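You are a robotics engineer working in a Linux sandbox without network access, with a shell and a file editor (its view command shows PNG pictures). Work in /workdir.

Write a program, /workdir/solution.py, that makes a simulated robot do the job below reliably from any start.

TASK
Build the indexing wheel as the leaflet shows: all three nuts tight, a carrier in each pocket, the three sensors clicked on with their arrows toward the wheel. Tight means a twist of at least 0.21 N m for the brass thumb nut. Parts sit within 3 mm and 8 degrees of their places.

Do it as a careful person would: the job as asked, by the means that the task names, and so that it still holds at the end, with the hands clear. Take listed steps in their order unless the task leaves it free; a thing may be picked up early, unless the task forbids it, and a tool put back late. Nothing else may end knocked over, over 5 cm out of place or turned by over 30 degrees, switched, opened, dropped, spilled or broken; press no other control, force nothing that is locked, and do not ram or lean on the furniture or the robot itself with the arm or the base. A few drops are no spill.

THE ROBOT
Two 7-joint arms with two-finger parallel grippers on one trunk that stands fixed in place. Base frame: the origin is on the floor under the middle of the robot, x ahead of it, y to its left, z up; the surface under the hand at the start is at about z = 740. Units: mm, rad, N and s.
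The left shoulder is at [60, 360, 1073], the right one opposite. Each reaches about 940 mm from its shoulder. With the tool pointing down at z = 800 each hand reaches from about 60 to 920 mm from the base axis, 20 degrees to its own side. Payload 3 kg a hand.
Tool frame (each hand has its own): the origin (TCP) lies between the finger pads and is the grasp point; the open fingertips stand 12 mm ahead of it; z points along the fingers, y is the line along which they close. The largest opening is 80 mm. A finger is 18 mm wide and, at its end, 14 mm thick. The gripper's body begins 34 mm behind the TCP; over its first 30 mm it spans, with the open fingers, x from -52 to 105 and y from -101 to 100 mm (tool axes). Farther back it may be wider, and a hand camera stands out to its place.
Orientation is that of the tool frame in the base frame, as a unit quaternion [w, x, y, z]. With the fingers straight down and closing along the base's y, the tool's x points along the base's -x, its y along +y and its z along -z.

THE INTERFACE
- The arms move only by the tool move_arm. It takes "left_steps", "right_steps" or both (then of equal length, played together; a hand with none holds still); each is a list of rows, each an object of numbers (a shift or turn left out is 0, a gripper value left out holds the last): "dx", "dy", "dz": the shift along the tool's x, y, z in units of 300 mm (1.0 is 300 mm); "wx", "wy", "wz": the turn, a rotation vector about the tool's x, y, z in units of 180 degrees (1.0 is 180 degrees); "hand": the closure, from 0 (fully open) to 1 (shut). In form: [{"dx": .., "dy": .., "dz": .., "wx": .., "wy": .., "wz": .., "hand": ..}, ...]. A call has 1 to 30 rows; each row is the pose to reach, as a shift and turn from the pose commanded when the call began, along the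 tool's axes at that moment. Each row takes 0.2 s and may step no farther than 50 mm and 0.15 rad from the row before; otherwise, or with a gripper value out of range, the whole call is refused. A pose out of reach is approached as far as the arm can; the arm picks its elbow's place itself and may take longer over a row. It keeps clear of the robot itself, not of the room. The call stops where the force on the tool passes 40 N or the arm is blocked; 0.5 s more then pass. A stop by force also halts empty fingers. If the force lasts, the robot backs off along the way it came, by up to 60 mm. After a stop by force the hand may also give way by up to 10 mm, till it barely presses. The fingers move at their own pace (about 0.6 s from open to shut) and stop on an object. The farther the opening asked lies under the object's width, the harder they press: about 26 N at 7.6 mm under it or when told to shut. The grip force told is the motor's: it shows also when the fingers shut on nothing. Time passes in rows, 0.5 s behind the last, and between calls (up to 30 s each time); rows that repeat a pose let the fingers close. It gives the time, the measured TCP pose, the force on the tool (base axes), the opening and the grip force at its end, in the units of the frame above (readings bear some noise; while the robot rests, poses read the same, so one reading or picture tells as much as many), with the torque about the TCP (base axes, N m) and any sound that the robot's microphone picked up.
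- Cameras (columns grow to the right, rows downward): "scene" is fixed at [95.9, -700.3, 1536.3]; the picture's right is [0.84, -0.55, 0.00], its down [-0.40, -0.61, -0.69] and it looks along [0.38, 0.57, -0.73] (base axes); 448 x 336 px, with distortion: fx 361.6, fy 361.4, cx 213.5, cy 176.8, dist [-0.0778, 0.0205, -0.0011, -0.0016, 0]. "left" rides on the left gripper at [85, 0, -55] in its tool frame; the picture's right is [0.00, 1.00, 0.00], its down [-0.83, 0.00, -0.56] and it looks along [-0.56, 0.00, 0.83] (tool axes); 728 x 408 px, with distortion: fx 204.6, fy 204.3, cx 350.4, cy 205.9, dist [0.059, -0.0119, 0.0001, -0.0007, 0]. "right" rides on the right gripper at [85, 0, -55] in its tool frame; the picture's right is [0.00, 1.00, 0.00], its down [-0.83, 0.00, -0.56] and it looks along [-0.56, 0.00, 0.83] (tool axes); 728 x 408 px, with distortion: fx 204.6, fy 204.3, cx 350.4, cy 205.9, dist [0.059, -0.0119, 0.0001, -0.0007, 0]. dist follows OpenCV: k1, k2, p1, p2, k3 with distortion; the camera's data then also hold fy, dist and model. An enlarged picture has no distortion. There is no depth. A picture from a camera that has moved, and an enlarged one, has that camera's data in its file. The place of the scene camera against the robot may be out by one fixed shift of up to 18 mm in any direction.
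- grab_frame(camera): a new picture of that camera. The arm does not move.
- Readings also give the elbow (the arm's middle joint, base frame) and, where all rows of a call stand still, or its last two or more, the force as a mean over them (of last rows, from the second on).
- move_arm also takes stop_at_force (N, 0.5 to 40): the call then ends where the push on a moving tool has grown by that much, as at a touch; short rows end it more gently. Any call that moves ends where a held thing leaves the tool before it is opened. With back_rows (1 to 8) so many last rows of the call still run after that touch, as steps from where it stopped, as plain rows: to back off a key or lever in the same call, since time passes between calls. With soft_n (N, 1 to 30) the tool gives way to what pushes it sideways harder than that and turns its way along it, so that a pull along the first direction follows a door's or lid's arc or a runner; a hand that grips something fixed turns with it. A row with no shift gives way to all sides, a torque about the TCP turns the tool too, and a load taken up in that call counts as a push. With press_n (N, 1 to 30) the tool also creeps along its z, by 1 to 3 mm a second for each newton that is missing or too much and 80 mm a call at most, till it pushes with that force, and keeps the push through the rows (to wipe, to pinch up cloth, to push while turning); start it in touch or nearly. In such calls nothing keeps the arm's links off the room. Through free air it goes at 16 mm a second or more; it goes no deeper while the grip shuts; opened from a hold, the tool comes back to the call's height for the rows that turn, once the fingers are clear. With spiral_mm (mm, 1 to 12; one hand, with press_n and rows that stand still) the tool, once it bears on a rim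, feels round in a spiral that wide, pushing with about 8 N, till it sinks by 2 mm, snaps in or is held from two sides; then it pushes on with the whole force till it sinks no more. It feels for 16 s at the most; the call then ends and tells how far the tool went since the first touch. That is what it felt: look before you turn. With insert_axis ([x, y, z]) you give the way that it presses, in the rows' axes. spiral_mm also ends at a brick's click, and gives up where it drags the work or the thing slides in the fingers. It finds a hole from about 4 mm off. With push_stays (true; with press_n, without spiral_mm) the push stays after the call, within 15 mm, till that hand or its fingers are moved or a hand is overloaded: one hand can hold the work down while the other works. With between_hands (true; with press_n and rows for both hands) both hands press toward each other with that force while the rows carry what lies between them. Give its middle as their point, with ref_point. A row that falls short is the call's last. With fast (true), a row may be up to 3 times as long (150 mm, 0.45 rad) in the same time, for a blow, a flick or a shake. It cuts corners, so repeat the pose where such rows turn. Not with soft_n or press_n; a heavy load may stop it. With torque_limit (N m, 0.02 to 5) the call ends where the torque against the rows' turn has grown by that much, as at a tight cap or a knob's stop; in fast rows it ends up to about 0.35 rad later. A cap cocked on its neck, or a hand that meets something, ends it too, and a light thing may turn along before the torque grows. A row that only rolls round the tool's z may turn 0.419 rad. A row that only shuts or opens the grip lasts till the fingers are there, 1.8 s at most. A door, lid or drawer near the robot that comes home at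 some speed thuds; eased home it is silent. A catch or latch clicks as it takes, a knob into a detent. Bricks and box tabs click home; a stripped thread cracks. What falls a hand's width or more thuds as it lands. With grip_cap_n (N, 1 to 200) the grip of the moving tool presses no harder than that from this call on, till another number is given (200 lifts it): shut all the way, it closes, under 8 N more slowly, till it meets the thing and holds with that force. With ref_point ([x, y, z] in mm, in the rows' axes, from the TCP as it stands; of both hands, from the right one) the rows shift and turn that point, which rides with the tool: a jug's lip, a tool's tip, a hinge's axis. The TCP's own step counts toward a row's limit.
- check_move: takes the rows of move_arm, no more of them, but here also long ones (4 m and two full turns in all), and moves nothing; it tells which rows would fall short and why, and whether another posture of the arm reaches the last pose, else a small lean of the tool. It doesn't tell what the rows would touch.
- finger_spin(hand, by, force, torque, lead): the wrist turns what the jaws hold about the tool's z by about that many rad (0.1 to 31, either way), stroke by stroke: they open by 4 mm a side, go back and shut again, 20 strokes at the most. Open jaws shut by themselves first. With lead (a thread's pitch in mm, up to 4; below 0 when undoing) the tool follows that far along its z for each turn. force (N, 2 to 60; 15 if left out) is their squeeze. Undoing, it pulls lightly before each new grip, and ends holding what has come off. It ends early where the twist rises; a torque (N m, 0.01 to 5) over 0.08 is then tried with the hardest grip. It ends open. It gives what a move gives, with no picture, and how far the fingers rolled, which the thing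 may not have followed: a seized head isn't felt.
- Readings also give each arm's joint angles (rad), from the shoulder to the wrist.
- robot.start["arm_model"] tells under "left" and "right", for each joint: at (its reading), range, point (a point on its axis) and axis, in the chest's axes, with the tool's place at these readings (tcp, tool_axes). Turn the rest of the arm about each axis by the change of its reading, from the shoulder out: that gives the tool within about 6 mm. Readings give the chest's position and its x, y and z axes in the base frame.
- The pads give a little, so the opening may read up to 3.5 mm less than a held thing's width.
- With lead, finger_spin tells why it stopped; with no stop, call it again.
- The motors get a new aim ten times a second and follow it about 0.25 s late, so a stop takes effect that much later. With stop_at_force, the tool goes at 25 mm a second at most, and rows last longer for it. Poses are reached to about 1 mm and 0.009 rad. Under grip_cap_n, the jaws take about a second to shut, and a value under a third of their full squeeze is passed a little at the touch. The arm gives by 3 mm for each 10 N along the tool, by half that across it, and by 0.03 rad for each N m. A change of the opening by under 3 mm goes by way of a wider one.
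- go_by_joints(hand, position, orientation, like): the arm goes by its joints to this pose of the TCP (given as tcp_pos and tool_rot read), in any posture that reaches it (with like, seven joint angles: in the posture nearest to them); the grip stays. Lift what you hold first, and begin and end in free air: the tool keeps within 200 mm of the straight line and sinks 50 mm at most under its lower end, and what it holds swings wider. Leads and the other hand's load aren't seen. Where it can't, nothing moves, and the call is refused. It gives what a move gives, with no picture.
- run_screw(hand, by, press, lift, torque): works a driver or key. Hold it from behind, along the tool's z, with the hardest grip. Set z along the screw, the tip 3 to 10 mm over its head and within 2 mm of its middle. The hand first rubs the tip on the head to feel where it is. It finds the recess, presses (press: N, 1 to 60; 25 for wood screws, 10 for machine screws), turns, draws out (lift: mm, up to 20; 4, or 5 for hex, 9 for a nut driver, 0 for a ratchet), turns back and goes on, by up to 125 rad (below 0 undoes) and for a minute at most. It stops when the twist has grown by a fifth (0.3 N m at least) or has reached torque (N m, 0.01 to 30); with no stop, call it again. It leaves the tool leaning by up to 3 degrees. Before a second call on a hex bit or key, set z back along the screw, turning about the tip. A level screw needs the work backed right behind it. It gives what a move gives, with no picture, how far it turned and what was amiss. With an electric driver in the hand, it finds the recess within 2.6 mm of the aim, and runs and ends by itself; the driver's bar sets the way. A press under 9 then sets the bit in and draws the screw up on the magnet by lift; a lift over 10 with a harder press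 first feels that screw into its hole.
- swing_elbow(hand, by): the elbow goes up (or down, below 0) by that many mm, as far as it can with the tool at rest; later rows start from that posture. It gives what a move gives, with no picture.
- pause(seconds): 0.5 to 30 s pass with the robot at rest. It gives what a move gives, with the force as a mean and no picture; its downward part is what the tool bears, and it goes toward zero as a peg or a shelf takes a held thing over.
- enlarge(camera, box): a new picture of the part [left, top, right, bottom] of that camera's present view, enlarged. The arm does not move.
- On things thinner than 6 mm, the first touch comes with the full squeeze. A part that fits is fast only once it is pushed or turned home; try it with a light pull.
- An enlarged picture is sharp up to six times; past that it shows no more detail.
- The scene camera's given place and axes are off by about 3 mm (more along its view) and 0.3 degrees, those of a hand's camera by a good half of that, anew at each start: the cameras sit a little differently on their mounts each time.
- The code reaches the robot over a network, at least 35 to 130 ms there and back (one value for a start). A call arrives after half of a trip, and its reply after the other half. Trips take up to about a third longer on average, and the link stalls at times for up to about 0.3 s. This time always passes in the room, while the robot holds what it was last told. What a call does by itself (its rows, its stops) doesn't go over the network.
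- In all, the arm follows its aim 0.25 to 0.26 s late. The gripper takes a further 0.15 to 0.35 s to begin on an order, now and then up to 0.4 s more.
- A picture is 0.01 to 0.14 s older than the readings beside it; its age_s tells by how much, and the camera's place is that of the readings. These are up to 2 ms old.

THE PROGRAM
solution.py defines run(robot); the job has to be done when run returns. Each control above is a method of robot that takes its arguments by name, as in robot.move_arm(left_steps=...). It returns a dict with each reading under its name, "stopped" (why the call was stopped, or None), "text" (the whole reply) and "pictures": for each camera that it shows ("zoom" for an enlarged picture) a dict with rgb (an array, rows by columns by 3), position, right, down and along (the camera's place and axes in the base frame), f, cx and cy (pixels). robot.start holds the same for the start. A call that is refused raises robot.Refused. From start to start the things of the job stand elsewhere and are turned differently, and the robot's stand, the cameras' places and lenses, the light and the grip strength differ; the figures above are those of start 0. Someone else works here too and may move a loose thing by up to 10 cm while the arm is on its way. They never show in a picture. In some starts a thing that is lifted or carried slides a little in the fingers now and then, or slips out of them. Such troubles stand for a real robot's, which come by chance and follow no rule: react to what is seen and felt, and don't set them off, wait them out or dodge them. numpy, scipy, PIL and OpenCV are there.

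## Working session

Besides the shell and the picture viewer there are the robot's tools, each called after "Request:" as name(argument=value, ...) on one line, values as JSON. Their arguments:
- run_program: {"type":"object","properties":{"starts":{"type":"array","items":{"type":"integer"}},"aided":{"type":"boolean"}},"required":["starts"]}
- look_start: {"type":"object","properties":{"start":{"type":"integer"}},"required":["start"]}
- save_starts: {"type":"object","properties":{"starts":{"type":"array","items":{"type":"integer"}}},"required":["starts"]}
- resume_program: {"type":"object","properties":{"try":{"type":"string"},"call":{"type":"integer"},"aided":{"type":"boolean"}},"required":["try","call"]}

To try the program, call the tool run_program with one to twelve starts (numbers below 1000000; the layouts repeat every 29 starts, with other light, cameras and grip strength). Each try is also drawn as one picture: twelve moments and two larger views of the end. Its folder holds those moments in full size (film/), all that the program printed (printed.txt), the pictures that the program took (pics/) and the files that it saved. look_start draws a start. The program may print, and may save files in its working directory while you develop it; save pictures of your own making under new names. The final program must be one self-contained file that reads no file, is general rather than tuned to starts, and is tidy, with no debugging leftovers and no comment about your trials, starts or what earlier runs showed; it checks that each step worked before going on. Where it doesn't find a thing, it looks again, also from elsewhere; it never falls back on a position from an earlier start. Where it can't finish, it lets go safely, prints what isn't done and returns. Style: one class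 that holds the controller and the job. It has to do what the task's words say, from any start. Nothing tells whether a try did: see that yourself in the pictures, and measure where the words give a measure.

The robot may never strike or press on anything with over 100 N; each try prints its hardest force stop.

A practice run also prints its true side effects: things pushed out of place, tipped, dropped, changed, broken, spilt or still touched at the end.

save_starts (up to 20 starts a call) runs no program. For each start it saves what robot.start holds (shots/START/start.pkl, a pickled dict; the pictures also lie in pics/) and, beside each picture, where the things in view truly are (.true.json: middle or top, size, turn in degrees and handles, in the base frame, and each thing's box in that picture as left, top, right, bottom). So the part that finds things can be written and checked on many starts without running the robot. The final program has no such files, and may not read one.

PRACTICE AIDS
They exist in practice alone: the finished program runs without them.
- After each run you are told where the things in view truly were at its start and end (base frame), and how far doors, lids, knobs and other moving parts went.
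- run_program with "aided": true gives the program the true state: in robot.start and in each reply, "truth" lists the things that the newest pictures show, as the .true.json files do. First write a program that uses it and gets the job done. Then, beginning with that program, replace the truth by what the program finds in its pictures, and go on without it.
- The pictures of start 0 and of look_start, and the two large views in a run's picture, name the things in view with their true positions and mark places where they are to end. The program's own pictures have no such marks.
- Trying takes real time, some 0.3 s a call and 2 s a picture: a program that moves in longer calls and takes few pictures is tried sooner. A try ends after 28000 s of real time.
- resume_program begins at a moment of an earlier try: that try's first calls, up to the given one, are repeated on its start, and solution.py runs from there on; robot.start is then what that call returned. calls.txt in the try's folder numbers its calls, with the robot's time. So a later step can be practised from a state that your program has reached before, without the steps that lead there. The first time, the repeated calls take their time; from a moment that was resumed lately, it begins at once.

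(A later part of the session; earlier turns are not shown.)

```bash
cd /workdir && cat src/a_head.py src/b_model.py
```

```text
"""Builds the indexing wheel that the leaflet shows, with two arms and their hand cameras.

Lengths are in mm and angles in rad. A pose is a 4 x 4 matrix in the robot's base frame. A part's
frame has its origin in the middle of its foot; the plate's frame has it on top, under the shaft,
with x toward the tall post. An edge model is an array of short 3D strokes, shaped (n, 2, 3).
"""
import itertools

import cv2
import numpy as np
from scipy.spatial import KDTree
from scipy.spatial.transform import Rotation


# ---------------------------------------------------------------------------------- geometry

def pose(xyz=(0, 0, 0), yaw=0.0, pitch=0.0, roll=0.0):
    frame = np.eye(4)
    frame[:3, :3] = Rotation.from_euler("ZYX", [yaw, pitch, roll]).as_matrix()
    frame[:3, 3] = xyz
    return frame


def tool_pose(xyz, yaw=0.0, lean=0.0):
    """Fingers down, the camera looking along `yaw`; a positive lean raises the camera."""
    return pose(xyz, yaw, lean + np.pi)


def nudged(frame, shift, turn=(0, 0, 0)):
    """The pose shifted, and turned about its own origin, both in its parent's axes."""
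    frame = frame.copy()
    frame[:3, :3] = Rotation.from_rotvec(turn).as_matrix() @ frame[:3, :3]
    frame[:3, 3] += shift
    return frame


def raised(frame, height):
    return nudged(frame, (0, 0, height))


def placed(frame, x, y):
    return nudged(frame, (x - frame[0, 3], y - frame[1, 3], 0))


def turned(spot):
    """Upright poses at the spot, turned every way."""
    return [pose(spot, yaw) for yaw in np.radians(range(0, 360, 15))]


def apply(frame, points):
    return np.asarray(points, float) @ frame[:3, :3].T + frame[:3, 3]


def stands(frame):
    return frame[2, 2] > 0.95


def distance(first, second):
    return np.linalg.norm(first[:3, 3] - second[:3, 3])


def turn_between(first, second):
    return Rotation.from_matrix(first[:3, :3].T @ second[:3, :3]).as_rotvec()


def angle_between(first, second):
    return np.linalg.norm(turn_between(first, second))


def wrap(angle):
    return (angle + np.pi) % (2 * np.pi) - np.pi


def arc(radius, centre=(0, 0), first=0, last=360, corners=73):
    angles = np.radians(np.linspace(first, last, corners))
    return np.c_[np.cos(angles), np.sin(angles)] * radius + centre


def rectangle(half_x, half_y, centre=(0, 0)):
    return np.array([(1, 1), (-1, 1), (-1, -1), (1, -1), (1, 1)]) * (half_x, half_y) + centre


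def arrow(tip, tail, half_width):
    return np.array([(tip, 0), (tail, half_width), (tail, -half_width), (tip, 0)])


def level(line, *heights):
    """A plane figure repeated at each of the heights."""
    return np.vstack([np.c_[line, np.full(len(line), float(z))] for z in heights])


def strokes(line, spacing):
    """The edge model of a 3D polyline."""
    run_length = np.r_[0, np.cumsum(np.linalg.norm(np.diff(line, axis=0), axis=1))]
    count = max(1, round(run_length[-1] / spacing))
    at = ((np.arange(count) + 0.5) * run_length[-1] / count)[:, None] + (0, 0.02)
    return np.stack([np.interp(at, run_length, line[:, axis]) for axis in range(3)], -1)


def outline(spacing, *figures):
    """The edge model of plane figures, each given with its height."""
    return np.vstack([strokes(level(line, z), spacing) for line, z in figures])


def lattice(xs, ys, zs):
    return np.stack(np.meshgrid(xs, ys, zs, indexing="ij"), -1).reshape(-1, 3).astype(float)


# ------------------------------------------------------------------------------------ vision

def project(view, points):
    local = (points - view["camera"][:3, 3]) @ view["camera"][:3, :3]
    return view["f"] * local[..., :2] / np.maximum(local[..., 2:], 1) + view["centre"]


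def viewpoint(view, frame):
    """The camera's place in the frame's coordinates."""
    return apply(np.linalg.inv(frame), view["camera"][:3, 3])


def sample(image, pixels):
    """The image's values at the pixels; outside it, those of its border."""
    columns = np.clip(np.rint(pixels[..., 0]), 0, image.shape[1] - 1).astype(int)
    rows = np.clip(np.rint(pixels[..., 1]), 0, image.shape[0] - 1).astype(int)
    return image[rows, columns]


def in_sight(view, points):
    """Which points lie within the picture and not behind the hand that took it."""
    pixels = project(view, points)
    seen = np.all((pixels > 3) & (pixels < np.array(view["log"].shape[1::-1]) - 4), axis=1)
    eye = viewpoint(view, view["tool"])
    rays = apply(np.linalg.inv(view["tool"]), points) - eye + 1e-9
    for box in hand_boxes(view["opening"])[:5]:
        cuts = (box[:, None] - eye) / rays
        enter, leave = cuts.min(0).max(1), cuts.max(0).min(1)
        seen &= (enter > leave) | (enter > 0.995)
    return seen


def edge_field(view, blur):
    """Edge direction per pixel as a complex number of doubled angle, of size 0 to 1."""
    if ("field", blur) not in view:
        smooth = cv2.GaussianBlur(view["log"], (0, 0), blur)
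        down, right = np.gradient(smooth, axis=(0, 1))
        tensor = ((right + 1j * down) ** 2).sum(2)
        field = -tensor / (abs(tensor) + (0.035 / (blur + 0.3)) ** 2)
        field[[0, -1]] = field[:, [0, -1]] = 0
        view["field", blur] = field
    return view["field", blur]


def sweep(view, edges, places, blur):
    """How well the edges, shifted to each of the places, agree with the picture (-1 to 1)."""
    scores = []
    for chunk in np.array_split(places, 1 + len(places) * len(edges) // 200000):
        pixels = project(view, chunk[:, None, None] + edges)
        along = (pixels[:, :, 1] - pixels[:, :, 0]) @ (1, -1j)
        along /= abs(along) + 1e-12
        scores.append((sample(edge_field(view, blur), pixels[:, :, 0]) * along ** 2).real.mean(1))
    return np.concatenate(scores)


def nearest_edges(view, edges, reach):
    """For each stroke: the picture's edge within `reach` pixels, its normal and a weight."""
    pixels = project(view, edges)
    at, along = pixels[:, 0], pixels[:, 1] - pixels[:, 0]
    along /= np.linalg.norm(along, axis=1, keepdims=True) + 1e-12
    normal = along[:, ::-1] * (-1, 1)
    steps = np.arange(-reach - 1.5, reach + 1.6, 0.5)
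    profile = 0
    for side in (-1, 0, 1):
        spots = (at + side * along)[:, None] + steps[:, None] * normal[:, None]
        profile = profile + cv2.remap(view["log"], spots.astype(np.float32), None,
                                      cv2.INTER_LINEAR, borderMode=cv2.BORDER_REPLICATE) / 3
    slope = np.linalg.norm(profile[:, 4:] - profile[:, :-4], axis=2)
    before, middle, after, steps = slope[:, :-2], slope[:, 1:-1], slope[:, 2:], steps[3:-3]
    merit = (middle >= np.maximum(before, after)) * middle / (middle + 0.15)
    best = np.arange(len(at)), (merit * np.exp(-0.5 * (steps / reach) ** 2)).argmax(1)
    bend = np.maximum(2 * middle - before - after, 1e-6)[best]
    offset = steps[best[1]] + np.clip(0.25 * (after - before)[best] / bend, -0.25, 0.25)
    weight = (merit[best] > 0) * np.clip((middle[best] - 0.025) / 0.07, 0, 1)
    return at + offset[:, None] * normal, normal, weight


def align(scene, spread, reaches):
    """Fits parameters, zero give or take `spread`, so that modelled edges meet the pictures'.

    `scene(parameters)` lists (view, edges) pairs. Returns the parameters and the share of the
    edges in sight that were met.
    """
    spread = np.asarray(spread, float)
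    x = np.zeros(len(spread))

    def drawn(parameters):
        return np.vstack([project(view, edges[:, 0]) for view, edges in scene(parameters * spread)])

    for reach in reaches:
        pairs = scene(x * spread)
        found = [nearest_edges(view, edges, reach) for view, edges in pairs]
        target, normal, weight = (np.concatenate(column) for column in zip(*found))
        seen = np.concatenate([in_sight(view, edges[:, 0]) for view, edges in pairs])
        here = drawn(x)
        miss = ((here - target) * normal).sum(1)
        slopes = np.stack([((drawn(x + 1e-4 * unit) - here) * normal).sum(1) * 1e4
                           for unit in np.eye(len(x))], 1)
        step = np.zeros(len(x))
        for _ in range(6):
            trust = seen * weight / (1 + ((miss + slopes @ step) * 4 / reach) ** 2)
            step = -np.linalg.solve(slopes.T @ (slopes * trust[:, None]) + np.eye(len(x)),
                                    slopes.T @ (trust * miss) + x)
        x = x + step
    met = seen & (weight > 0.2) & (abs(miss + slopes @ step) < 0.6 * reaches[-1])
    return x * spread, met.sum() / max(seen.sum(), 0.4 * len(seen))


def behind(view, points, frame, half_x, half_y):
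    """Which points a rectangle in the frame's xy plane hides from the view."""
    eye, points = viewpoint(view, frame), apply(np.linalg.inv(frame), points)
    share = eye[2] / (eye[2] - points[:, 2:] + 1e-9)
    cut = abs(eye + share * (points - eye))
    return (share[:, 0] > 0) & (share[:, 0] < 1.01) & (cut[:, 0] < half_x) & (cut[:, 1] < half_y)


# ------------------------------------------------------------------------------- the robot

SHOULDER = {"left": np.array([60.0, 360.0, 1073.0]), "right": np.array([60.0, -360.0, 1073.0])}
SIDE = {"left": 1, "right": -1}
WRIST_BEHIND, WRIST_ASIDE = 207.0, 88.0    # the wrist's centre as seen from the TCP
WRIST_REACH = (228.0, 706.0)               # its usable distance from the shoulder
FINGERTIP = 12.0                           # from the TCP to the fingertips
FULL_OPENING = 80.0
OVERHEAD = 1030.0                          # at this height the hand clears all on the table
CAMERA_MOUNT = np.array([[0, -0.82701, -0.56219, 85], [1, 0, 0, 0],
                         [0, -0.56219, 0.82701, -55], [0, 0, 0, 1]])


def hand_boxes(opening):
    """Lowest and highest corner, in the tool's frame, of boxes that enclose the hand."""
    pad = opening / 2
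    return np.array([
        [(-9, pad, -9), (9, pad + 15, 12)], [(-9, -pad - 15, -9), (9, -pad, 12)],
        [(-11, pad + 5, -34), (11, pad + 27, -9)], [(-11, -pad - 27, -34), (11, -pad - 5, -9)],
        [(-20, -102, -64), (20, 102, -34)],          # palm
        [(-30, -106, -108), (30, 106, -64)],
        [(-53, -20, -98), (-20, 20, -49)],           # box on the back
        [(72, -14, -98), (108, 14, -55)],            # camera
        [(20, -7, -112), (85, 7, -74)],              # its stalk
        [(-47, -90, -160), (47, 90, -108)],          # flange
        [(-52, -52, -290), (52, 52, -160)],          # wrist
    ])


def heading(tool):
    return np.arctan2(-tool[0, 1], tool[1, 1])


def azimuth(hand, tool):
    x, y = tool[:2, 3] - SHOULDER[hand][:2]
    return np.arctan2(y, x)


def wrist_roll(hand, tool):
    """How far the arm's last joint stands from the middle of its range."""
    return wrap(SIDE[hand] * (heading(tool) - azimuth(hand, tool)) + np.pi / 4)


def swung(hand, tool, x, y):
    """The pose moved to x and y, and turned as the whole arm turns on its way there."""
    moved = placed(tool, x, y)
    return nudged(moved, (0, 0, 0), (0, 0, azimuth(hand, moved) - azimuth(hand, tool)))


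def overreach(hand, tool):
    """By how much the wrist would be too far from the shoulder (above 0) or too near (below)."""
    axis = tool[:3, 2]
    flange = tool[:3, 3] - WRIST_BEHIND * axis - SHOULDER[hand]
    inward = -flange * (1, 1, 0)
    inward -= axis * (axis @ inward)
    reach = np.linalg.norm(flange + WRIST_ASIDE * inward / np.linalg.norm(inward))
    return reach - np.clip(reach, *WRIST_REACH)


def eased(hand, tool):
    """The pose, tilted about the TCP just as far as the arm needs to reach it."""
    hinge = pose(yaw=azimuth(hand, tool))[:3, 1]
    for _ in range(45):
        excess = overreach(hand, tool)
        if not excess:
            break
        tool = nudged(tool, (0, 0, 0), -0.01 * np.sign(excess) * hinge)
    return tool


def between(hand, start, end, step):
    """Poses from after `start` up to `end`, a row apart, turning the way that the wrist can."""
    turn = (azimuth(hand, end) - azimuth(hand, start)
            + SIDE[hand] * (wrist_roll(hand, end) - wrist_roll(hand, start)))
    tilt = turn_between(nudged(start, (0, 0, 0), (0, 0, turn)), end)
    rows = 1 + int(max(distance(start, end) / step, np.linalg.norm([turn, *tilt]) / 0.125))
    shift = end[:3, 3] - start[:3, 3]
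    return [nudged(start @ nudged(np.eye(4), (0, 0, 0), share * tilt), share * shift,
                   (0, 0, share * turn)) for share in np.arange(1, rows + 1) / rows]


def route(hand, start, corners, step):
    """Poses within reach, a row apart, along straight lines through the corners."""
    poses = [start]
    for first, second in zip((start, *corners), corners):
        if second is corners[-1] or not np.allclose(first, second, atol=0.01):
            for target in between(hand, first, second, step):
                target = eased(hand, target)
                sharp = angle_between(poses[-1], target) > 0.135
                poses += between(hand, poses[-1], target, step) if sharp else [target]
    return poses[1:]


def least_x(hand, y):
    """How far ahead the hand has to be to turn clear of the trunk and the other shoulder."""
    return 300 - SIDE[hand] * y / 4


def overlook(hand, x, y):
    """A pose, comfortable for the arm, from which the camera sees the table around a spot."""
    ray = (max(x, 300, least_x(hand, y)), np.clip(y, -330, 330)) - SHOULDER[hand][:2]
    ray *= np.clip(np.linalg.norm(ray), 370, 700) / np.linalg.norm(ray)
    return tool_pose((*(SHOULDER[hand][:2] + ray), OVERHEAD), 0, 0.3)


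def clearances(tool, opening, points):
    """The distance from each box of the hand to the nearest of the points."""
    local = apply(np.linalg.inv(tool), points)
    local = local[(local[:, 2] < FINGERTIP + 15) & (abs(local[:, :2]).max(1) < 125)]
    boxes = hand_boxes(opening)[:, :, None]
    outside = np.maximum(np.maximum(boxes[:, 0] - local, local - boxes[:, 1]), 0)
    return np.sqrt((outside ** 2).sum(2).min(1, initial=np.inf))


def effort(hand, tool, opening, obstacles):
    """How awkward a pose is for the arm and how near it comes to things; inf if it won't do."""
    roll = abs(wrist_roll(hand, tool))
    radius = np.linalg.norm(tool[:2, 3] - SHOULDER[hand][:2])
    outward, sideways, _ = -tool[:3, 2] @ pose(yaw=azimuth(hand, tool))[:3, :3]
    if roll > 2.5 or outward < -0.31 - max(0, radius - 600) / 1000 or abs(sideways) > 0.31:
        return np.inf
    lowest = tool[2, 3] + (hand_boxes(opening) * tool[2, :3]).min(1).sum(1).min()
    if lowest < TABLE_Z + 1 or overreach(hand, tool) or overreach(hand, raised(tool, 12)):
        return np.inf
    gaps = clearances(tool, opening, obstacles[obstacles[:, 2] > lowest - 1])
    if gaps.min() < 1.2:
        return np.inf
    return (6 * (np.maximum(0, 1 - gaps / 15) ** 2).sum() + 0.1 * roll ** 2 + radius / 250
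            + 4 * abs(outward) + 8 * abs(sideways))


# --------------------------------------------------------------------------------- the kit

TABLE_Z = 740.0
PLATE_Z = TABLE_Z + 45.7
PLATE_HALF = (111.4, 104.35)
RAIL_RADIUS = 81.0
PINS = [(46.46, 66.35), (-46.46, -66.35)]
STUDS = [(46.46, -66.35), (-46.46, 66.35)]
PEGS = [(-94.0, 30.0), (-94.0, -30.0)]
POST = (98.0, 0.0)
POCKETS = [(48, 0), (0, 48), (0, -48), (-48, 0)]
PIN_TOP, STUD_TOP, SHAFT_TOP, PEG_TOP, POST_TOP = 35.0, 40.5, 66.7, 11.5, 55.0
PLATE_EDGES = np.vstack(
    [outline(6, (rectangle(*PLATE_HALF), 0))]
    + [outline(0.8, (arc(1.97, screw), 0.9)) for screw in rectangle(96, 88)[:4]])
LEAFLET_HALF = (150, 210)
LEAFLET_SHEET = pose((0, 0, 5), pitch=-np.pi / 3) @ pose((150, 0, 0))    # from its foot's front edge
LEAFLET_EDGES = apply(LEAFLET_SHEET, outline(12, (rectangle(*LEAFLET_HALF), 0)))


def plate_edges(plate, view):
    """The plate's rim, its screws, and the flanks of its two black pins as this view sees them."""
    eye = viewpoint(view, plate)[:2]
    edges = [PLATE_EDGES]
    for pin, side in itertools.product(PINS, (-3.83, 3.83)):
        across = (pin - eye)[::-1] * (-1, 1) / np.linalg.norm(pin - eye)
        edges.append(strokes(level([pin + side * across], 6, 31), 2.5))
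    return apply(plate, np.vstack(edges))


def surface(prisms):
    """Points on upright prisms, each given as its plane figure, its bottom and its top."""
    return np.vstack([outline(3, (figure, z))[:, 0]
                      for figure, bottom, top in prisms for z in [*np.arange(top, bottom, -15), bottom]])


PLATE_FACE = lattice(range(-104, 105, 13), range(-97, 98, 13), [0])
PLATE_SURFACE = np.vstack([PLATE_FACE, surface(
    [(arc(4, spot), 0, PIN_TOP) for spot in PINS] + [(arc(4, spot), 0, STUD_TOP) for spot in STUDS]
    + [(arc(4, spot), 0, PEG_TOP) for spot in PEGS]
    + [(arc(4), 40, SHAFT_TOP), (rectangle(7, 7), 0, 40), (rectangle(8, 10, POST), 0, 45),
       (rectangle(3, 6, POST), 45, POST_TOP), (rectangle(*PLATE_HALF), -30, 0)])])


def surroundings(leaflet, sides):
    """Points on the leaflet's stand, on walls over the table's sides and on the arms' columns."""
    sheet = apply(LEAFLET_SHEET, lattice(np.arange(-150, 151, 10), np.arange(-210, 211, 10), [0]))
    flanks = lattice(np.arange(0, 191, 10), (-210, 210), np.arange(5, 266, 15))
    flanks = flanks[flanks[:, 2] <= 5 + np.sqrt(3) * flanks[:, 0]]
    heights = TABLE_Z + np.arange(0, 320, 20)
    walls = lattice(np.arange(100, 1000, 15), list(sides.values()), heights)
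    columns = [level(arc(100, shoulder[:2], corners=41), *heights) for shoulder in SHOULDER.values()]
    return np.vstack([apply(leaflet, np.vstack([sheet, flanks])), walls, *columns])


PITCH = 1.25          # of the threads
TIGHT = 0.26          # N m; the task's 0.21 with a margin, if it is felt in two grips
FIRM = 0.34           # N m; a twist that needs to be felt only once

# The leaflet's steps: the kind of part, its place on the plate, the top of what it goes over, and
# how far it has to slide down by itself because the palm would otherwise meet the shaft.
STEPS = (
    [("spacer", pose((*spot, 0)), PIN_TOP, 0) for spot in PINS]
    + [("spacer", pose((*spot, 0)), STUD_TOP, 0) for spot in STUDS]
    + [("rail", pose((0, side * RAIL_RADIUS, 16), side * np.pi / 2), STUD_TOP, 4)
       for side in (1, -1)]
    + [("nut", pose((*spot, 26)), STUD_TOP, 0) for spot in STUDS]
    + [(kind, pose((0, 0, z)), SHAFT_TOP, slide) for kind, z, slide in
       (("ring", 0, 21), ("wheel", 10, 5), ("wheel", 27, 0), ("collar", 44, 0), ("nut", 52, 0))]
    + [("carrier", pose((*spot, 0)), 32.0, 0) for spot in POCKETS]
    + [("sensor", pose((*spot, 0)), PEG_TOP, 0) for spot in PEGS]
    + [("scanner", pose((*POST, 45), np.pi), POST_TOP, 0)])
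```

```bash
cd /workdir && cat src/c_kinds.py src/d_find.py
```

```text
HEADSTAND = (2, 0)


def quartered(figure):
    return [apply(pose(yaw=k * np.pi / 2), level(figure, 0))[:, :2] for k in range(4)]


def round_kind(radius, bore, height, tone, fingertips, corners=73, **particulars):
    rim = arc(radius, corners=corners)
    return dict(dict(
        tone=tone, height=height, fingertips=fingertips, period=0, falls=[(1, 0)],
        edges=np.vstack([outline(radius / 6, (rim, height)), outline(bore / 4, (arc(bore), height))]),
        face=level(arc((radius + bore) / 2, corners=9), height),
        prisms=[(rim, 0, height)],
        grips=[((0, 0), yaw, 2 * radius) for yaw in range(0, 360, 15)]), **particulars)


def sensor_kind(half_x, half_y, figure, tone):
    rim, mark = rectangle(half_x, half_y), outline(1.5, (figure, 32.1))
    return dict(
        tone=tone, height=32, fingertips=16, period=360, mark=mark,
        falls=[(1, 0), (-1, 0), (0, 1), (0, -1), HEADSTAND],
        edges=np.vstack([outline(half_y / 4, (rim, 31.8)), mark]),
        face=strokes(level(rectangle(half_x - 2, half_y - 2), 32), half_y)[:, 0],
        prisms=[(rim, 0, 32)],
        grips=[((0, 0), 90 * k, 2 * (half_y, half_x)[k % 2]) for k in range(4)])


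def rail_kind():
    centre = (-RAIL_RADIUS, 0)
    holes = arc(RAIL_RADIUS, centre, -35, 35, 2)
    rim = np.vstack([arc(RAIL_RADIUS + 10.95, centre, -35, 35), arc(10.85, holes[1], 35, 215),
                     arc(RAIL_RADIUS - 11, centre, 35, -35), arc(10.85, holes[0], 145, 325)])
    spots = zip(arc(RAIL_RADIUS, centre, -33, 33, 7), range(-33, 34, 11))
    return dict(
        tone="dark", height=10, fingertips=3, period=360, falls=[],
        edges=np.vstack([outline(4, (rim, 10))] + [outline(2, (arc(4.68, h), 10)) for h in holes]),
        face=level(arc(RAIL_RADIUS, centre, -27, 27, 9), 10),
        prisms=[(rim, 0, 10)],
        grips=[(spot, angle + yaw, 22) for spot, angle in spots for yaw in (-90, 90)])


def wheel_kind():
    tooth, pocket = arc(58, first=22, last=68), arc(21.35, (48, 0), 282, 78)
    disc = np.vstack(quartered(np.vstack([pocket, tooth])))
    return dict(
        tone="purple", height=17, fingertips=8, period=90, falls=[],
        edges=np.vstack([outline(5, (disc, 5)), outline(1.8, (rectangle(7.3, 7.3), 17))]),
        face=level(np.vstack(quartered(np.array([(22, 22), (34, 34)]))), 5),
        prisms=[(disc, 0, 5), (arc(16), 5, 17)],
        grips=[((0, 0), yaw, 32) for yaw in range(0, 360, 15)])


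# Per kind of part: its colour, its height, the height at which the fingertips hold it, the turn in
# degrees after which it looks the same (0 if round), the quarter turns of pitch and roll by which
# it may fall over, the edges and some spots of its top face, the prisms that make it up, and its
# grips (spot, yaw in degrees, width).
KINDS = {
    "spacer": round_kind(8.96, 4.65, 16, "plain", 2.5),
    "rail": rail_kind(),
    "nut": round_kind(15, 4.4, 16, "brass", 4, corners=13, period=30, falls=[(1, 0), HEADSTAND],
                      prisms=[(arc(8), 0, 5), (arc(15, corners=13), 5, 16)],
                      grips=[((0, 0), yaw, 29) for yaw in range(15, 360, 30)]),
    "ring": round_kind(16.9, 10.4, 10, "green", 2),
    "wheel": wheel_kind(),
    "collar": round_kind(13.95, 4.65, 8, "plain", 1.5),
    "carrier": round_kind(15.9, 8.6, 45.9, "plain", 34.5, falls=[(1.06, 0), HEADSTAND],
                          prisms=[(arc(18.7), 0, 17), (arc(16), 17, 46)]),
    "sensor": sensor_kind(10.7, 8.9, arrow(8.25, -5.35, 6.33), "orange"),
    "scanner": sensor_kind(12.7, 19.9, arrow(9, -6, 9), "dark"),
}
SURFACES = {kind: surface(model["prisms"]) for kind, model in KINDS.items()}
TIPPING_LEANS = (-0.55, 0.9)    # as far as the hand can lean with its fingertips at the table


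def fingers_over(spot, height, yaw, lean):
    """The tool's pose over a spot, with the lowest corner of its fingertips at the height."""
    return tool_pose((*spot, height + FINGERTIP * np.cos(lean) + 9 * np.sin(abs(lean))), yaw, lean)


def top_grips(kind, leans=(0,), off_centre=0):
    """The (tool's pose in the part's frame, width) of each way to grip a standing part."""
    model = KINDS[kind]
    return [(fingers_over(spot, model["fingertips"], np.radians(yaw), lean), width)
            for (spot, yaw, width), lean in itertools.product(model["grips"], leans)
            if np.linalg.norm(spot) < off_centre + 1]


def touches(kind):
    """The ways to hold the shut fingertips just over a standing part, as `top_grips` gives them."""
    model = KINDS[kind]
    spots = np.unique([spot for spot, _, _ in model["grips"]], axis=0)
    return [(fingers_over(spot, model["height"] + 3, yaw, lean), 0)
            for spot in spots for yaw in np.radians(range(0, 360, 10)) for lean in (0, 0.15, 0.3)]


def span(kind, grip):
    """How far apart the fingers have to be to pass the part at this grip."""
    local = apply(np.linalg.inv(grip), SURFACES[kind])
    return 2 * abs(local[abs(local[:, 0]) < 12, 1]).max()


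def rested(kind, frame):
    """The part's pose, turned as `frame`, when it rests on z = 0 with its middle over the origin."""
    x, y, _ = apply(frame, (0, 0, KINDS[kind]["height"] / 2))
    return nudged(frame, (-x, -y, -apply(frame, SURFACES[kind])[:, 2].min()))


def rests(kind):
    """The ways in which a part may come to rest after a fall."""
    return [rested(kind, pose((0, 0, 0), 0, pitch * np.pi / 2, roll * np.pi / 2))
            for pitch, roll in ((0, 0), *KINDS[kind]["falls"])]


def level_yaws(part):
    """The four level directions along and across a fallen part."""
    x, y, _ = part[:3, abs(part[2, :3]).argmin()]
    return np.arctan2(y, x) + np.arange(4) * np.pi / 2


def fallen_grips(kind, part, leans):
    """The ways to grip a part that lies on its side or its head, as `top_grips` gives them."""
    part = rested(kind, part)
    height = max(2, apply(part, SURFACES[kind])[:, 2].max() / 2 - 10)
    tools = [fingers_over((0, 0), height, yaw, lean) for yaw in level_yaws(part) for lean in leans]
    grips = [np.linalg.inv(part) @ placed(tool, *(-6 * tool[:2, 2])) for tool in tools]
    return [(grip, span(kind, grip)) for grip in grips if span(kind, grip) + 12 < FULL_OPENING]


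def tipped(kind, part):
    """The poses, a little over z = 0, that a fallen part takes on when it is tipped upward."""
    turns = [nudged(part, (0, 0, 0), np.ptp(TIPPING_LEANS) * pose(yaw=yaw)[:3, 0])
             for yaw in level_yaws(part)]
    return [raised(rested(kind, turn), height)
            for height in (0, 3, 6) for turn in turns if turn[2, 2] > part[2, 2] + 0.5]


# ----------------------------------------------------------------------------- finding parts

def tone_mask(view, tone):
    """Which pixels may be of the named colour."""
    if ("tone", tone) not in view:
        log = view["log"]
        red, blue = log[..., 0] - log[..., 1], log[..., 2] - log[..., 1]
        light = log.mean(2) - np.median(log[::4, ::4])
        view["tone", tone] = {
            "purple": (blue > 0.13) & (red + blue > 0.22) & (red < blue),
            "green": red < -0.25,
            "brass": (blue < -0.3) & (red > -0.15) & (red < 0.45),
            "orange": (red > 0.35) & (blue < -0.1),
            "dark": (light < -0.15) & (abs(red) < 0.18) & (blue > -0.11),
            "plain": (light > -0.6) & (abs(red) < 0.22) & (blue > -0.17) & (blue < 0.24),
        }[tone].astype(np.float32)
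    return view["tone", tone]


def visible_edges(kind, place, view):
    """A part's edge model: of its top if it stands, else of all that the view can see of it."""
    model = KINDS[kind]
    if stands(place):
        return model["edges"]
    eye = viewpoint(view, place)
    edges = [model["edges"]] if eye[2] > model["height"] + 20 else []

    def facing(starts, ends):
        return ((eye[:2] - starts) * (ends - starts)[:, ::-1]) @ (1, -1) > 0

    for figure, bottom, top in model["prisms"]:
        rim = outline(2, (figure, 0))
        near = facing(rim[:, 0, :2], rim[:, 1, :2])
        edges.append(rim[near] + (0, 0, top))
        if figure.max() >= model["prisms"][0][0].max():
            edges.append(rim[near | (eye[2] < bottom)] + (0, 0, bottom))
        sides = facing(figure[:-1], figure[1:])
        flanks = (np.logical_or if len(sides) == 4 else np.logical_xor)(sides, np.roll(sides, 1))
        edges += [strokes(level([corner], bottom, top), 2) for corner in figure[:-1][flanks]]
    return np.vstack(edges)


def scale_at(view, point):
    """Pixels per mm."""
    return view["f"] / np.linalg.norm(point - view["camera"][:3, 3])


def refine(views, kind, guess, slack):
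    """The pose near the guess, on the same level, that fits best, and the share of edges met."""
    pairs = [(view, visible_edges(kind, guess, view)) for view in views]
    scale = max(scale_at(view, guess[:3, 3]) for view in views)
    reaches = np.geomspace(np.clip(slack * scale, 3, 20), 1.5 + scale / 6, 6)
    spin = 0.1 if KINDS[kind]["period"] or not stands(guess) else 1e-6

    def shifted(x):
        return nudged(guess, (x[0], x[1], 0), (0, 0, x[2]))

    x, share = align(lambda x: [(view, apply(shifted(x), edges)) for view, edges in pairs],
                     (slack, slack, spin), reaches)
    return shifted(x), share


def overlay(view, place, edges):
    """How well the picture's edges run along those of a model at this pose (-1 to 1)."""
    blur = max(1, round(scale_at(view, place[:3, 3]) / 3))
    return sweep(view, apply(place, edges), np.zeros((1, 3)), blur)[0]


def agreement(views, kind, place):
    return np.mean([overlay(view, place, visible_edges(kind, place, view)) for view in views])


def mark_bonus(views, kind, place):
    """Above 0 if the views show the arrow where this pose has it, below 0 if they should but don't."""
    model = KINDS[kind]
    scores = [overlay(view, place, model["mark"]) - 0.45 for view in views
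              if "mark" in model and viewpoint(view, place)[2] > model["height"] + 20]
    return 0.5 * np.mean(scores or 0)


def busy(view, kind, places):
    """Those of the places around which the view shows edges and some of the part's colour."""
    tops = places + (0, 0, KINDS[kind]["height"])
    pixels = project(view, tops)
    inside = np.all((pixels > 0) & (pixels < view["log"].shape[1::-1]), axis=1)
    if inside.any():
        window = (int(36 * scale_at(view, np.median(tops[inside], axis=0))) | 1,) * 2
        inside &= sample(cv2.blur(abs(edge_field(view, 1)), window), pixels) > 0.15
        inside &= sample(cv2.blur(tone_mask(view, KINDS[kind]["tone"]), window), pixels) > 0.12
    return places[inside]


def candidates(view, kind, places):
    """Poses, among the places, at which this view may show a standing part of the kind."""
    model = KINDS[kind]
    places = busy(view, kind, places)
    if not len(places):
        return []
    sparse = model["edges"][::1 + len(model["edges"]) // 64]
    best, best_yaw = np.zeros(len(places)), np.zeros(len(places))
    for yaw in np.radians(np.arange(0, model["period"] or 1, 15 if model["period"] == 30 else 5)):
        turn = pose(yaw=yaw)
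        face = project(view, places[:, None] + apply(turn, model["face"]))
        likely = np.flatnonzero(sample(tone_mask(view, model["tone"]), face).mean(1) > 0.7)
        if len(likely):
            score = sweep(view, apply(turn, sparse), places[likely], 1)
            better = likely[score > best[likely]]
            best[likely] = np.maximum(best[likely], score)
            best_yaw[better] = yaw
    poses = []
    while best.max() > 0.4 and len(poses) < 3 + sum(step[0] == kind for step in STEPS):
        index = best.argmax()
        poses.append(pose(places[index], best_yaw[index]))
        best[np.linalg.norm(places - places[index], axis=1) < 16] = 0
    return poses


def find_parts(views, kinds, places, hidden):
    """The standing parts that the views show, as (kind, pose) pairs, the surest first.

    `hidden(view, points)` tells which points the fixed things hide from a view.
    """
    rated = []
    for view, kind in itertools.product(views, kinds):
        model = KINDS[kind]
        free = places[~hidden(view, places + (0, 0, model["height"]))]
        for guess in candidates(view, kind, free):
            if any(other == kind and share > 0.8 and distance(guess, found) < 8
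                   for share, other, found in rated):
                continue
            face = apply(guess, model["face"])
            showing = [v for v in views if (in_sight(v, face) & ~hidden(v, face)).mean() > 0.85]
            if not showing:
                continue
            found, share = refine(showing, kind, guess, 3)
            along = agreement(showing, kind, found)
            tone = np.mean([sample(tone_mask(v, model["tone"]), project(v, face)) for v in showing])
            if tone > 0.3 and min(share, along) > 0.5 and share + along > 1.26:
                rated.append(((share + along) / 2, kind, found))
    parts = []
    for share, kind, found in sorted(rated, key=lambda entry: -entry[0]):
        if all(distance(found, other) > 17 for _, other in parts):
            parts.append((kind, found))
    return parts


def sweep_rests(views, kind, places):
    """For each way that the part may rest, its best (score, pose) at places close together."""
    middle = places.mean(0)
    for rest in rests(kind):
        options = []
        for yaw in range(0, (KINDS[kind]["period"] or 1) if abs(rest[2, 2]) > 0.9 else 360, 10):
            guess = pose(middle, np.radians(yaw)) @ rest
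            scores = np.mean([sweep(view, apply(guess, visible_edges(kind, guess, view)[::2]),
                                    places - middle, max(1, round(scale_at(view, middle))))
                              for view in views], axis=0)
            options.append((scores.max(), nudged(guess, places[scores.argmax()] - middle)))
        yield max(options, key=lambda option: option[0])


def rate(views, kind, guess):
    """How well the part fits near the guess (0 to 1), and at which pose."""
    found, share = refine(views, kind, guess, 2)
    return (share + agreement(views, kind, found)) / 2, found


def suspects(views, kind, places, hidden):
    """The likeliest few places at which a part may have come to rest, any way up."""
    rated = []
    for view in views:
        near = busy(view, kind, places[~hidden(view, places + (0, 0, 9))])
        cells = np.unique(near // 40, axis=0, return_inverse=True)[1].ravel()
        for cell in (near[cells == index] for index in np.unique(cells)):
            for score, guess in sweep_rests([view], kind, cell):
                if score > 0.33:
                    score, found = rate([view], kind, guess)
                    rated.append((score, *(found - rested(kind, found))[:3, 3]))
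    spots = []
    for score, *spot in sorted(rated, reverse=True):
        if score > 0.45 and all(np.linalg.norm(np.subtract(spot, other)) > 25 for other in spots):
            spots.append(np.array(spot))
            SCORES.append(score)  #dev
    return spots[:4]


SCORES = []  #dev
def match_stray(views, kind, spot):
    """How well a part near the spot fits, any way up (0 to 1), and at which pose."""
    options, shifts = [], np.arange(-9, 10, 1.5)
    for _, guess in sweep_rests(views, kind, spot + lattice(shifts, shifts, [0])):
        rest = rested(kind, guess)
        options += [rate(views, kind, pose((guess - rest)[:3, 3], yaw) @ rest)
                    for yaw in np.arange(4) * np.pi / 2]
    SCORES.append([(round(s, 2), round(mark_bonus(views, kind, p), 2), p[2, :3].round().astype(int).tolist(), p[:2, 2].round(1).tolist()) for s, p in sorted(options, key=lambda o: -o[0])[:7]])  #dev
    return max(options, key=lambda option: option[0] + mark_bonus(views, kind, option[1]))


def match_plate(view, guess, span, spin):
    """The plate's pose within `span` mm and `spin` rad of the guess, and the share of edges met."""
    rim = apply(guess, outline(16, (rectangle(*PLATE_HALF), 0))) - guess[:3, 3]
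    shifts = np.arange(-span, span + 1, 3 if span > 10 else 1)
    places = guess[:3, 3] + lattice(shifts, shifts, [0])
    yaws = np.linspace(-spin, spin, 15)
    scores = np.array([sweep(view, apply(pose(yaw=yaw), rim), places, 1.2) for yaw in yaws])
    turn, place = np.unravel_index(scores.argmax(), scores.shape)
    rough = nudged(placed(guess, *places[place, :2]), (0, 0, 0), (0, 0, yaws[turn]))

    def shifted(x):
        return nudged(rough, (x[0], x[1], 0), (0, 0, x[2]))

    x, share = align(lambda x: [(view, apply(shifted(x), PLATE_EDGES))], (2, 2, 0.02), (4, 3, 2, 1.5))
    return shifted(x), share


def match_hold(view, kind, guess):
    """The held part's pose in the tool's frame, allowing for a slide, and the share of edges met."""
    edges = KINDS[kind]["edges"]
    scale = view["f"] / 100
    reaches = np.geomspace(2 * scale, 1.5 + scale / 6, 6)
    spins = (0, -0.1, 0.1) if KINDS[kind]["period"] > 30 else (0,)
    spread = (1, 0.3, 1, 0.01, 0.03, 0.02 if KINDS[kind]["period"] else 1e-6)
    best, to_beat = (guess, 0), 0
    for slide, tilt, spin in itertools.product((0, 2.5, 5, -2.5), (0, -0.12, 0.12), spins):
        start = nudged(np.eye(4), (0, 0, slide), (0, tilt, spin)) @ guess
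        x, share = align(lambda x: [(view, apply(view["tool"] @ nudged(start, x[:3], x[3:]), edges))],
                         spread, reaches)
        if share > to_beat:
            best, to_beat = (nudged(start, x[:3], x[3:]), share), share + 0.05
        if to_beat > 0.87:
            break
    return best
```

```bash
cd /workdir && sed -n 1,380p src/e_builder.py
```

```text
# ---------------------------------------------------------------- the controller and the job

class Builder:
    """A RuntimeError ends one attempt at a step; a LookupError ends the job."""

    def __init__(self, robot):
        self.robot = robot
        self.reading = dict(robot.start)
        self.lens = {hand: dict(f=picture["f"], centre=(picture["cx"], picture["cy"]),
                                size=np.array(picture["rgb"].shape[1::-1]))
                     for hand, picture in robot.start["pictures"].items()}
        self.mount = dict.fromkeys(SIDE, CAMERA_MOUNT)
        self.colour_cast = dict.fromkeys(SIDE, np.float32(0))
        self.hand = "left"         # the hand at work; the other one waits out of the way
        self.aim = self.tool()     # its commanded pose, which no reading gives exactly
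        self.held = None           # the kind of part that it holds
        self.hold = None           # that part's pose in the tool's frame
        self.squint = np.zeros(3)  # by how much the camera misjudges that pose
        self.plate = None
        self.leaflet = None
        self.sides = {}            # y of the table's left and right edge
        self.loose = []            # (kind, pose) of the parts that lie about
        self.fitted = []           # (kind, pose in the plate's frame) of those that are on
        self.trail = []            # spots where the part last handled may be
        self.tried = []            # (hand, tool's pose) of this step's grasps so far

    # ------------------------------------------------------------------------------ moving

    def call(self, control, **arguments):
        reply = getattr(self.robot, control)(**arguments)
        self.reading.update(reply)
        self.record(control, arguments, reply)  #dev
        return reply

    def read(self, name):
        return np.array(self.reading[f"{self.hand}_{name}"])

    def tool(self):
        turn = Rotation.from_quat(np.roll(self.read("tool_rot"), -1)).as_rotvec()
        return nudged(np.eye(4), self.read("tcp_pos"), turn)

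    def follow(self, poses, stopped):
        """Keeps track of the commanded pose, around which the tool wobbles by a mm or two."""
        tool = self.tool()
        if "row's line" in str(stopped):
            way = poses[-1][:3, 3] - self.aim[:3, 3]
            row = min(poses, key=lambda row: distance(row, tool))
            self.aim = nudged(row, way * (way @ (tool - row)[:3, 3]) / (way @ way + 1e-9))
        elif stopped or distance(tool, poses[-1]) > 7 or angle_between(tool, poses[-1]) > 0.04:
            self.aim = tool
        else:
            self.aim = poses[-1]

    def play(self, poses, opening=None, **options):
        """Takes the tool through the poses; tells whether it got there without being stopped."""
        for first in range(0, len(poses), 22):
            batch, rows = poses[first:first + 22], []
            for target in batch:
                row = np.r_[apply(np.linalg.inv(self.aim), target[:3, 3]) / 300,
                            turn_between(self.aim, target) / np.pi]
                rows.append(dict(zip(("dx", "dy", "dz", "wx", "wy", "wz"), row.round(7).tolist())))
            if opening is not None:
                rows[0]["hand"] = float(np.clip(1 - opening / FULL_OPENING, 0, 1))
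            stopped = self.call("move_arm", **{f"{self.hand}_steps": rows}, **options)["stopped"]
            self.follow(batch, stopped or "press_n" in options)
            if self.held and (self.read("width") < 5 or "left the tool" in str(stopped)):
                kind, self.held = self.held, None
                self.trail = [(self.trail[0] + self.aim[:2, 3]) / 2, self.aim[:2, 3], self.trail[0]]
                raise RuntimeError(f"the {kind} slipped out of the fingers")
            if stopped:
                return False
        return True

    def move(self, *corners, step=45, opening=None):
        """Moves along straight lines through free air."""
        if not self.play(route(self.hand, self.aim, corners, step), opening):
            raise RuntimeError("the arm was stopped on its way")

    def feel(self, target, step, force):
        """Moves slowly and stops at a touch; tells whether it reached the target."""
        free = self.play(route(self.hand, self.aim, [target], step), stop_at_force=force)
        if free and np.linalg.norm(self.read("contact_force")) < 2.5:
            self.aim = nudged(self.aim, 0.3 * (self.tool() - self.aim)[:3, 3])    # against drift
        return distance(self.tool(), target) < (7 if free else 2)

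    def roll(self, angle, **options):
        """Turns the tool about its own axis; tells whether it turned all the way."""
        angles = np.linspace(0, angle, 2 + int(abs(angle) / 0.4))[1:]
        return self.play([self.aim @ pose(yaw=yaw) for yaw in angles], **options)

    def grip(self, opening):
        """Opens or shuts the fingers with the tool at rest, and gives the width that results."""
        if not self.play([self.aim], opening):
            self.play([self.aim], opening)
        return self.read("width")

    def go_by_joints(self, target, like):
        self.call("go_by_joints", hand=self.hand, position=target[:3, 3].tolist(),
                  orientation=np.roll(Rotation.from_matrix(target[:3, :3]).as_quat(), 1).tolist(),
                  like=[float(angle) for angle in like])
        self.follow([target], self.reading["stopped"])

    def settle_elbow(self, slack):
        """Swings the elbow, with the tool at rest, so that it doesn't stand out to the side."""
        wanted = 0.15 - 0.55 * SIDE[self.hand] * azimuth(self.hand, self.aim)
        for _ in range(3):
            joints = self.read("joint angles")
            swing = np.clip(1.2 * (wanted - joints[0]), -0.6, 0.6)
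            if abs(swing) < slack:
                return
            self.go_by_joints(self.aim, joints + (swing, 0, -swing, 0, 0, 0, 0))
            self.note("settle", wanted, joints[:3], self.read("joint angles")[:3], self.read("elbow")[1])  #dev

    def roomy(self, tool):
        """The nearest pose at this height where the hand has room to turn."""
        x, y, z = tool[:3, 3]
        upright = tool_pose((x, y, z), heading(tool), np.clip(tool[2, 0], -0.3, 0.3))
        return swung(self.hand, upright,
                     np.clip(x, least_x(self.hand, y), self.leaflet[0, 3] - 70 + (z - 890) / 2),
                     np.clip(y, self.sides["right"] + 160, self.sides["left"] - 160))

    def aloft(self, tool):
        """The pose raised so far that the hand and its load pass over all that is on the plate."""
        load = apply(self.hold, SURFACES[self.held])[:, 2].max() if self.held else 0
        return raised(tool, max(0, PLATE_Z + 88 + max(FINGERTIP, load) - tool[2, 3]))

    def travel(self, target, opening=None):
        """Goes up, across and down, minding the elbow; in stages where a wall may be near."""
        start, end = self.aloft(self.aim), self.aloft(target)
        corners, side, last = [start, self.roomy(start)], SIDE[self.hand], self.roomy(end)
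        x, y = last[:2, 3]
        stages, slack = [(x, y)], 0.45
        if side * self.sides[self.hand] < 620:
            if side * y > 130:
                stages, slack = [self.plate[:2, 3], (x, np.clip(y, -300, 300)), (x, y)], 0.18
            elif side * start[1, 3] > 130:
                stages.insert(0, self.plate[:2, 3])
        for stage in stages:
            self.move(*corners, swung(self.hand, last, *stage), opening=opening)
            self.settle_elbow(slack)
            corners = []
        self.move(end, target)
        tool = self.tool()
        if distance(tool, target) > 9 or angle_between(tool, eased(self.hand, target)) > 0.06:
            raise RuntimeError("the arm fell short of its goal")

    def withdraw(self):
        """Lifts the open hand off a part, slowly at first."""
        height = max(0, PLATE_Z + 105 - self.aim[2, 3])
        clear, top = raised(self.aim, min(height, 21)), raised(self.aim, height)
        self.feel(clear, 3.5, 15)
        self.move(top)

    def rise(self):
        """Lifts the empty hand to where it clears everything."""
        x, y, z = self.aim[:3, 3]
        above = overlook(self.hand, x, y)
        high = raised(self.aim, max(0, OVERHEAD + 30 - z))
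        self.move(swung(self.hand, high, above[0, 3], y), swung(self.hand, high, *above[:2, 3]))

    def park(self):
        self.rise()
        self.go_by_joints(tool_pose((660, SIDE[self.hand] * 350, 1220)), (0, 0.14, 0, 1.5, 0, 1.5, 0))

    def use(self, hand):
        if hand != self.hand:
            self.park()
            self.hand = hand
            self.aim = self.tool()

    # ----------------------------------------------------------------------------- looking

    def look(self, box=None):
        """An undistorted view of a part of the hand camera's picture, or of all of it."""
        box = [int(side) for side in box or (0, 0, *self.lens[self.hand]["size"])]
        self.call("pause", seconds=0.5)
        picture = self.call("enlarge", camera=self.hand, box=box)["pictures"]["zoom"]
        tool, log = self.tool(), np.log(picture["rgb"] + np.float32(25))
        view = dict(camera=tool @ self.mount[self.hand], tool=tool, opening=self.read("width"),  #dev
        #final return dict(camera=tool @ self.mount[self.hand], tool=tool, opening=self.read("width"),
                    f=picture["f"], centre=np.array([picture["cx"], picture["cy"]]),
                    log=cv2.GaussianBlur(log, (0, 0), 0.7) - self.colour_cast[self.hand])
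        self.record_view(self.hand, dict(view, cast=self.colour_cast[self.hand]))  #dev
        return view  #dev

    def look_at(self, points, margin):
        """An enlarged view of the points, with a margin in mm around them."""
        lens = self.lens[self.hand]
        camera = self.tool() @ self.mount[self.hand]
        pixels = project(dict(lens, camera=camera), points)
        margin *= lens["f"] / np.linalg.norm(points.mean(0) - camera[:3, 3])
        full = lens["size"]
        size = full * np.clip(((np.ptp(pixels, axis=0) + 2 * margin) / full).max(), 1 / 6, 1)
        corner = np.clip((pixels.min(0) + pixels.max(0) - size) / 2, 0, full - size)
        return self.look([*corner, *(corner + size)])

    def look_at_part(self, kind, place, margin):
        points = KINDS[kind]["edges"][:, 0] if stands(place) else SURFACES[kind]
        return self.look_at(apply(place, points), margin)

    def hidden(self, view, points):
        return (behind(view, points, self.plate, *PLATE_HALF)
                | behind(view, points, self.leaflet @ LEAFLET_SHEET, *LEAFLET_HALF))

    def find_plate(self):
        """Finds the plate roughly, and gives the wide view that shows it."""
        for x, y in ((430, 0), (560, -40), (480, 80)):
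            self.move(tool_pose((x, y, OVERHEAD + 30), 0, 0.15))
            view = self.look()
            self.plate, share = match_plate(view, pose((x + 100, y, PLATE_Z)), 200, 0.25)
            self.note("plate", share, self.plate[:2, 3])  #dev
            if share > 0.5:
                return view
        raise LookupError("the plate is nowhere to be seen")

    def check_plate(self, tool):
        """Measures the loose plate anew from over its middle, on the way to `tool`."""
        self.travel(self.aloft(swung(self.hand, tool, *self.plate[:2, 3]) @ pose((15, 0, 0))))
        view, found, share = self.look(), self.plate, 0
        for span, spin in ((0, 0), (5, 0.05), (120, 0.3)):
            if share < 0.65:
                found, share = max((found, share), match_plate(view, self.plate, span, spin),
                                   key=lambda match: match[1])
        moved = np.linalg.norm(apply(found - self.plate, level(PINS + STUDS, 0)), axis=1).max()
        self.note("replate", found[:2, 3] - self.plate[:2, 3], turn_between(self.plate, found)[2] * 1000, share, moved, keep=self.plate)  #dev
        if share > 0.5 and moved > 1:
            self.plate = found

    def calibrate(self):
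        """Measures the plate's pose, and the camera's seat and colour cast, from views all round."""
        views, side = [], SIDE[self.hand]
        for yaw, lean, aside in ((0, 0.5, -70), (0, 0, 70), (1.57, 0, 0), (2.9, 0, 0),
                                 (2.9, 0.5, 0), (1.57, 0.45, 0)):
            spot = (35, side * aside, 150) if lean else (15, side * aside, 165)
            self.move(pose(self.plate[:3, 3], -side * yaw) @ tool_pose(spot, 0, lean))
            views.append(self.look_at(apply(self.plate, PLATE_EDGES[:, 0]), 8))

        def fitted(x):
            return nudged(self.plate, (*x[:2], 0), (0, 0, x[2])), nudged(CAMERA_MOUNT, x[3:6], x[6:])

        def scene(x):
            plate, mount = fitted(x)
            seats = [dict(view, camera=view["tool"] @ mount) for view in views]
            return [(view, plate_edges(plate, view)) for view in seats]

        x, share = align(scene, [5, 5, 0.03] + [3] * 3 + [0.006] * 3, (14, 10, 7, 5, 3, 2, 2))
        self.note("cal", self.hand, fitted(x)[0][:2, 3], fitted(x)[0][1, 0] * 1000, x[3:6], x[6:] * 1000, share)  #dev
        if share < 0.5:
            raise LookupError("the plate doesn't look as the leaflet shows it")
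        self.plate, self.mount[self.hand] = fitted(x)
        face = apply(self.plate, PLATE_FACE)
        grey = np.median(np.vstack([sample(view["log"], project(view, face[in_sight(view, face)]))
                                    for view in views]), axis=0)
        self.colour_cast[self.hand] = grey - grey.mean()

    def scan(self, offset=(0, 0)):
        """Views from above of the working hand's half of the table."""
        lanes = {"right": ((-140, 0), (-90, -250), (60, -270), (220, -290), (330, -310)),
                 "left": ((190, 0), (290, 290), (160, 270), (10, 240), (-130, 180))}[self.hand]
        self.rise()
        views = []
        for spot in self.plate[:2, 3] + offset + lanes:
            self.move(overlook(self.hand, *spot), opening=FULL_OPENING)
            views.append(self.look((130, 10, 570, 256)))
        return views

    def find_surroundings(self, views):
        """Finds the leaflet behind the plate and the two sides of the table."""
        def support(edges, places):
            seen = [in_sight(view, edges[:, 0] + places.mean(0)) for view in views]
            return sum((sweep(view, edges[part], places, 1.5) * part.sum()
                        for view, part in zip(views, seen) if part.sum() > 5), np.zeros(len(places)))

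        x, y = self.plate[:2, 3]
        places = lattice(x + np.arange(150, 300, 3), y + np.arange(-90, 90, 3), [TABLE_Z])
        yaws = np.arange(-10, 11) * 0.02
        scores = np.array([support(apply(pose(yaw=yaw), LEAFLET_EDGES[::2]), places)
                           for yaw in yaws])
        turn, place = np.unravel_index(scores.argmax(), scores.shape)
        self.leaflet = pose(places[place], yaws[turn])
        line = strokes(level([(-200, 0), (400, 0)], 0), 10)
        for hand, side in SIDE.items():
            places = lattice([x], side * np.arange(440, 720, 2), [TABLE_Z])
            scores = support(line, places)
            nearest = np.argmax(scores > 0.8 * scores.max()) if scores.max() > 20 else -1
            self.sides[hand] = places[nearest, 1] + 14 * side
        self.note("around", self.leaflet[:2, 3] - (x, y), yaws[turn], *self.sides.values())  #dev

    def table(self, spacing):
        return lattice(self.plate[0, 3] + np.arange(-250, 400, spacing),
                       np.arange(self.sides["right"], self.sides["left"], spacing), [TABLE_Z])

    def shown(self, views, kind, place):
        face = apply(place, KINDS[kind]["face"])
        return any((in_sight(view, face) & ~self.hidden(view, face)).all() for view in views)

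    def take_stock(self, views, sought=None):
        """Renews the list of loose parts wherever these views show the table.

        A known part that they should show but don't stays listed until it turns up elsewhere,
        unless its kind is the one sought.
        """
        kinds = dict.fromkeys(step[0] for step in STEPS[len(self.fitted):])
        elsewhere = [part for part in self.loose if not self.shown(views, *part)]
        others = [(kind, place) for kind, place in self.loose if kind != sought]
        self.loose = []
        for kind, place in elsewhere + find_parts(views, kinds, self.table(1.5), self.hidden) + others:
            if self.missing(kind) and all(distance(place, other) > 17 for _, other in self.loose):
                self.loose.append((kind, place))
        self.note("stock", len(self.loose), [(k, p[:2, 3].round().tolist()) for k, p in self.loose])  #dev

    def survey(self):
        self.use("right")
        wide, views = self.find_plate(), []
        for hand in ("right", "left"):
            self.use(hand)
            self.calibrate()
            views += self.scan()
        self.find_surroundings(views + [wide])
        self.take_stock(views)
        for kind in filter(self.missing, KINDS):
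            self.search(kind)

    def look_around(self, spot):
        self.travel(overlook(self.hand, *spot), FULL_OPENING)
        return self.look_at(level(arc(140, spot, corners=9), TABLE_Z), 10)

    def outlooks(self):
        """Sets of views: of where the part last handled may have gone, then of all the table."""
        yield [self.look_around(spot) for spot in self.trail]
        for offset in ((0, 0), (-45, 30)):
            for hand in sorted(SIDE, key=lambda hand: hand != self.hand):
                self.use(hand)
                yield self.scan(offset)

    def examine(self, kind, spot):
        """Looks at a spot from all sides; gives how well a part fits there, and at which pose."""
        obstacles, options, views = self.obstacles(None), {}, []
        for hand, side in SIDE.items():
            yaws = azimuth(hand, pose(spot)) + side * np.array([-3.05, -1.55, 0, 1.5])
            tools = [self.roomy(self.aloft(tool_pose(spot, yaw) @ pose((60, 0, 0)))) for yaw in yaws]
            options[hand] = [tool for tool in tools
                             if effort(hand, tool, FULL_OPENING, obstacles) < np.inf]
        self.use(max(SIDE, key=lambda hand: (len(options[hand]), hand == self.hand)))
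        marks = level(arc(10, spot[:2], corners=9), spot[2] + 5)
        for tool in options[self.hand]:
            self.travel(tool, FULL_OPENING)
            view = self.look_at(marks, 22 + np.ptp(SURFACES[kind], axis=0).max() / 3)
            if (in_sight(view, marks) & ~self.hidden(view, marks)).all():
                views.append(view)
        if views: result = match_stray(views, kind, spot); self.note("EXAMINE", kind, spot, len(views), result[1][:3, 3], str(SCORES[-1]).replace("np.float64", ""), keep=(kind, spot, len(options[self.hand]))); return result  #dev
        return match_stray(views, kind, spot) if views else (0, pose(spot))

    def at_hand(self, kind):
        return [part for other, part in self.loose if other == kind]

    def forget(self, part):
        self.loose = [(kind, place) for kind, place in self.loose if place is not part]

    def missing(self, kind):
        """Whether more parts of the kind are still needed than are known to be anywhere."""
        return sum(step[0] == kind for step in STEPS[len(self.fitted):]) > len(self.at_hand(kind))

    def find_stray(self, views, kind):
        """Looks for a part that has fallen over or onto the plate, and lists it if it is found."""
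        places = np.vstack([self.table(2), apply(self.plate, lattice(*[range(-106, 107, 2)] * 2, [0]))])
        taken = [self.plate[:3, 3]] + [place[:3, 3] for _, place in self.parts()]
        best = (0.4, None)
        for spot in suspects(views, kind, places[KDTree(taken).query(places)[0] > 17], self.hidden):
            if best[0] < 0.6:
                best = max(best, self.examine(kind, spot), key=lambda match: match[0])
        if best[1] is not None:
            self.loose.append((kind, best[1]))

    def search(self, kind):
        """Looks until all parts of the kind are found, and how those stand that have moved."""
        known = [part for _, part in self.loose if stands(part)]
        for views in self.outlooks():
```

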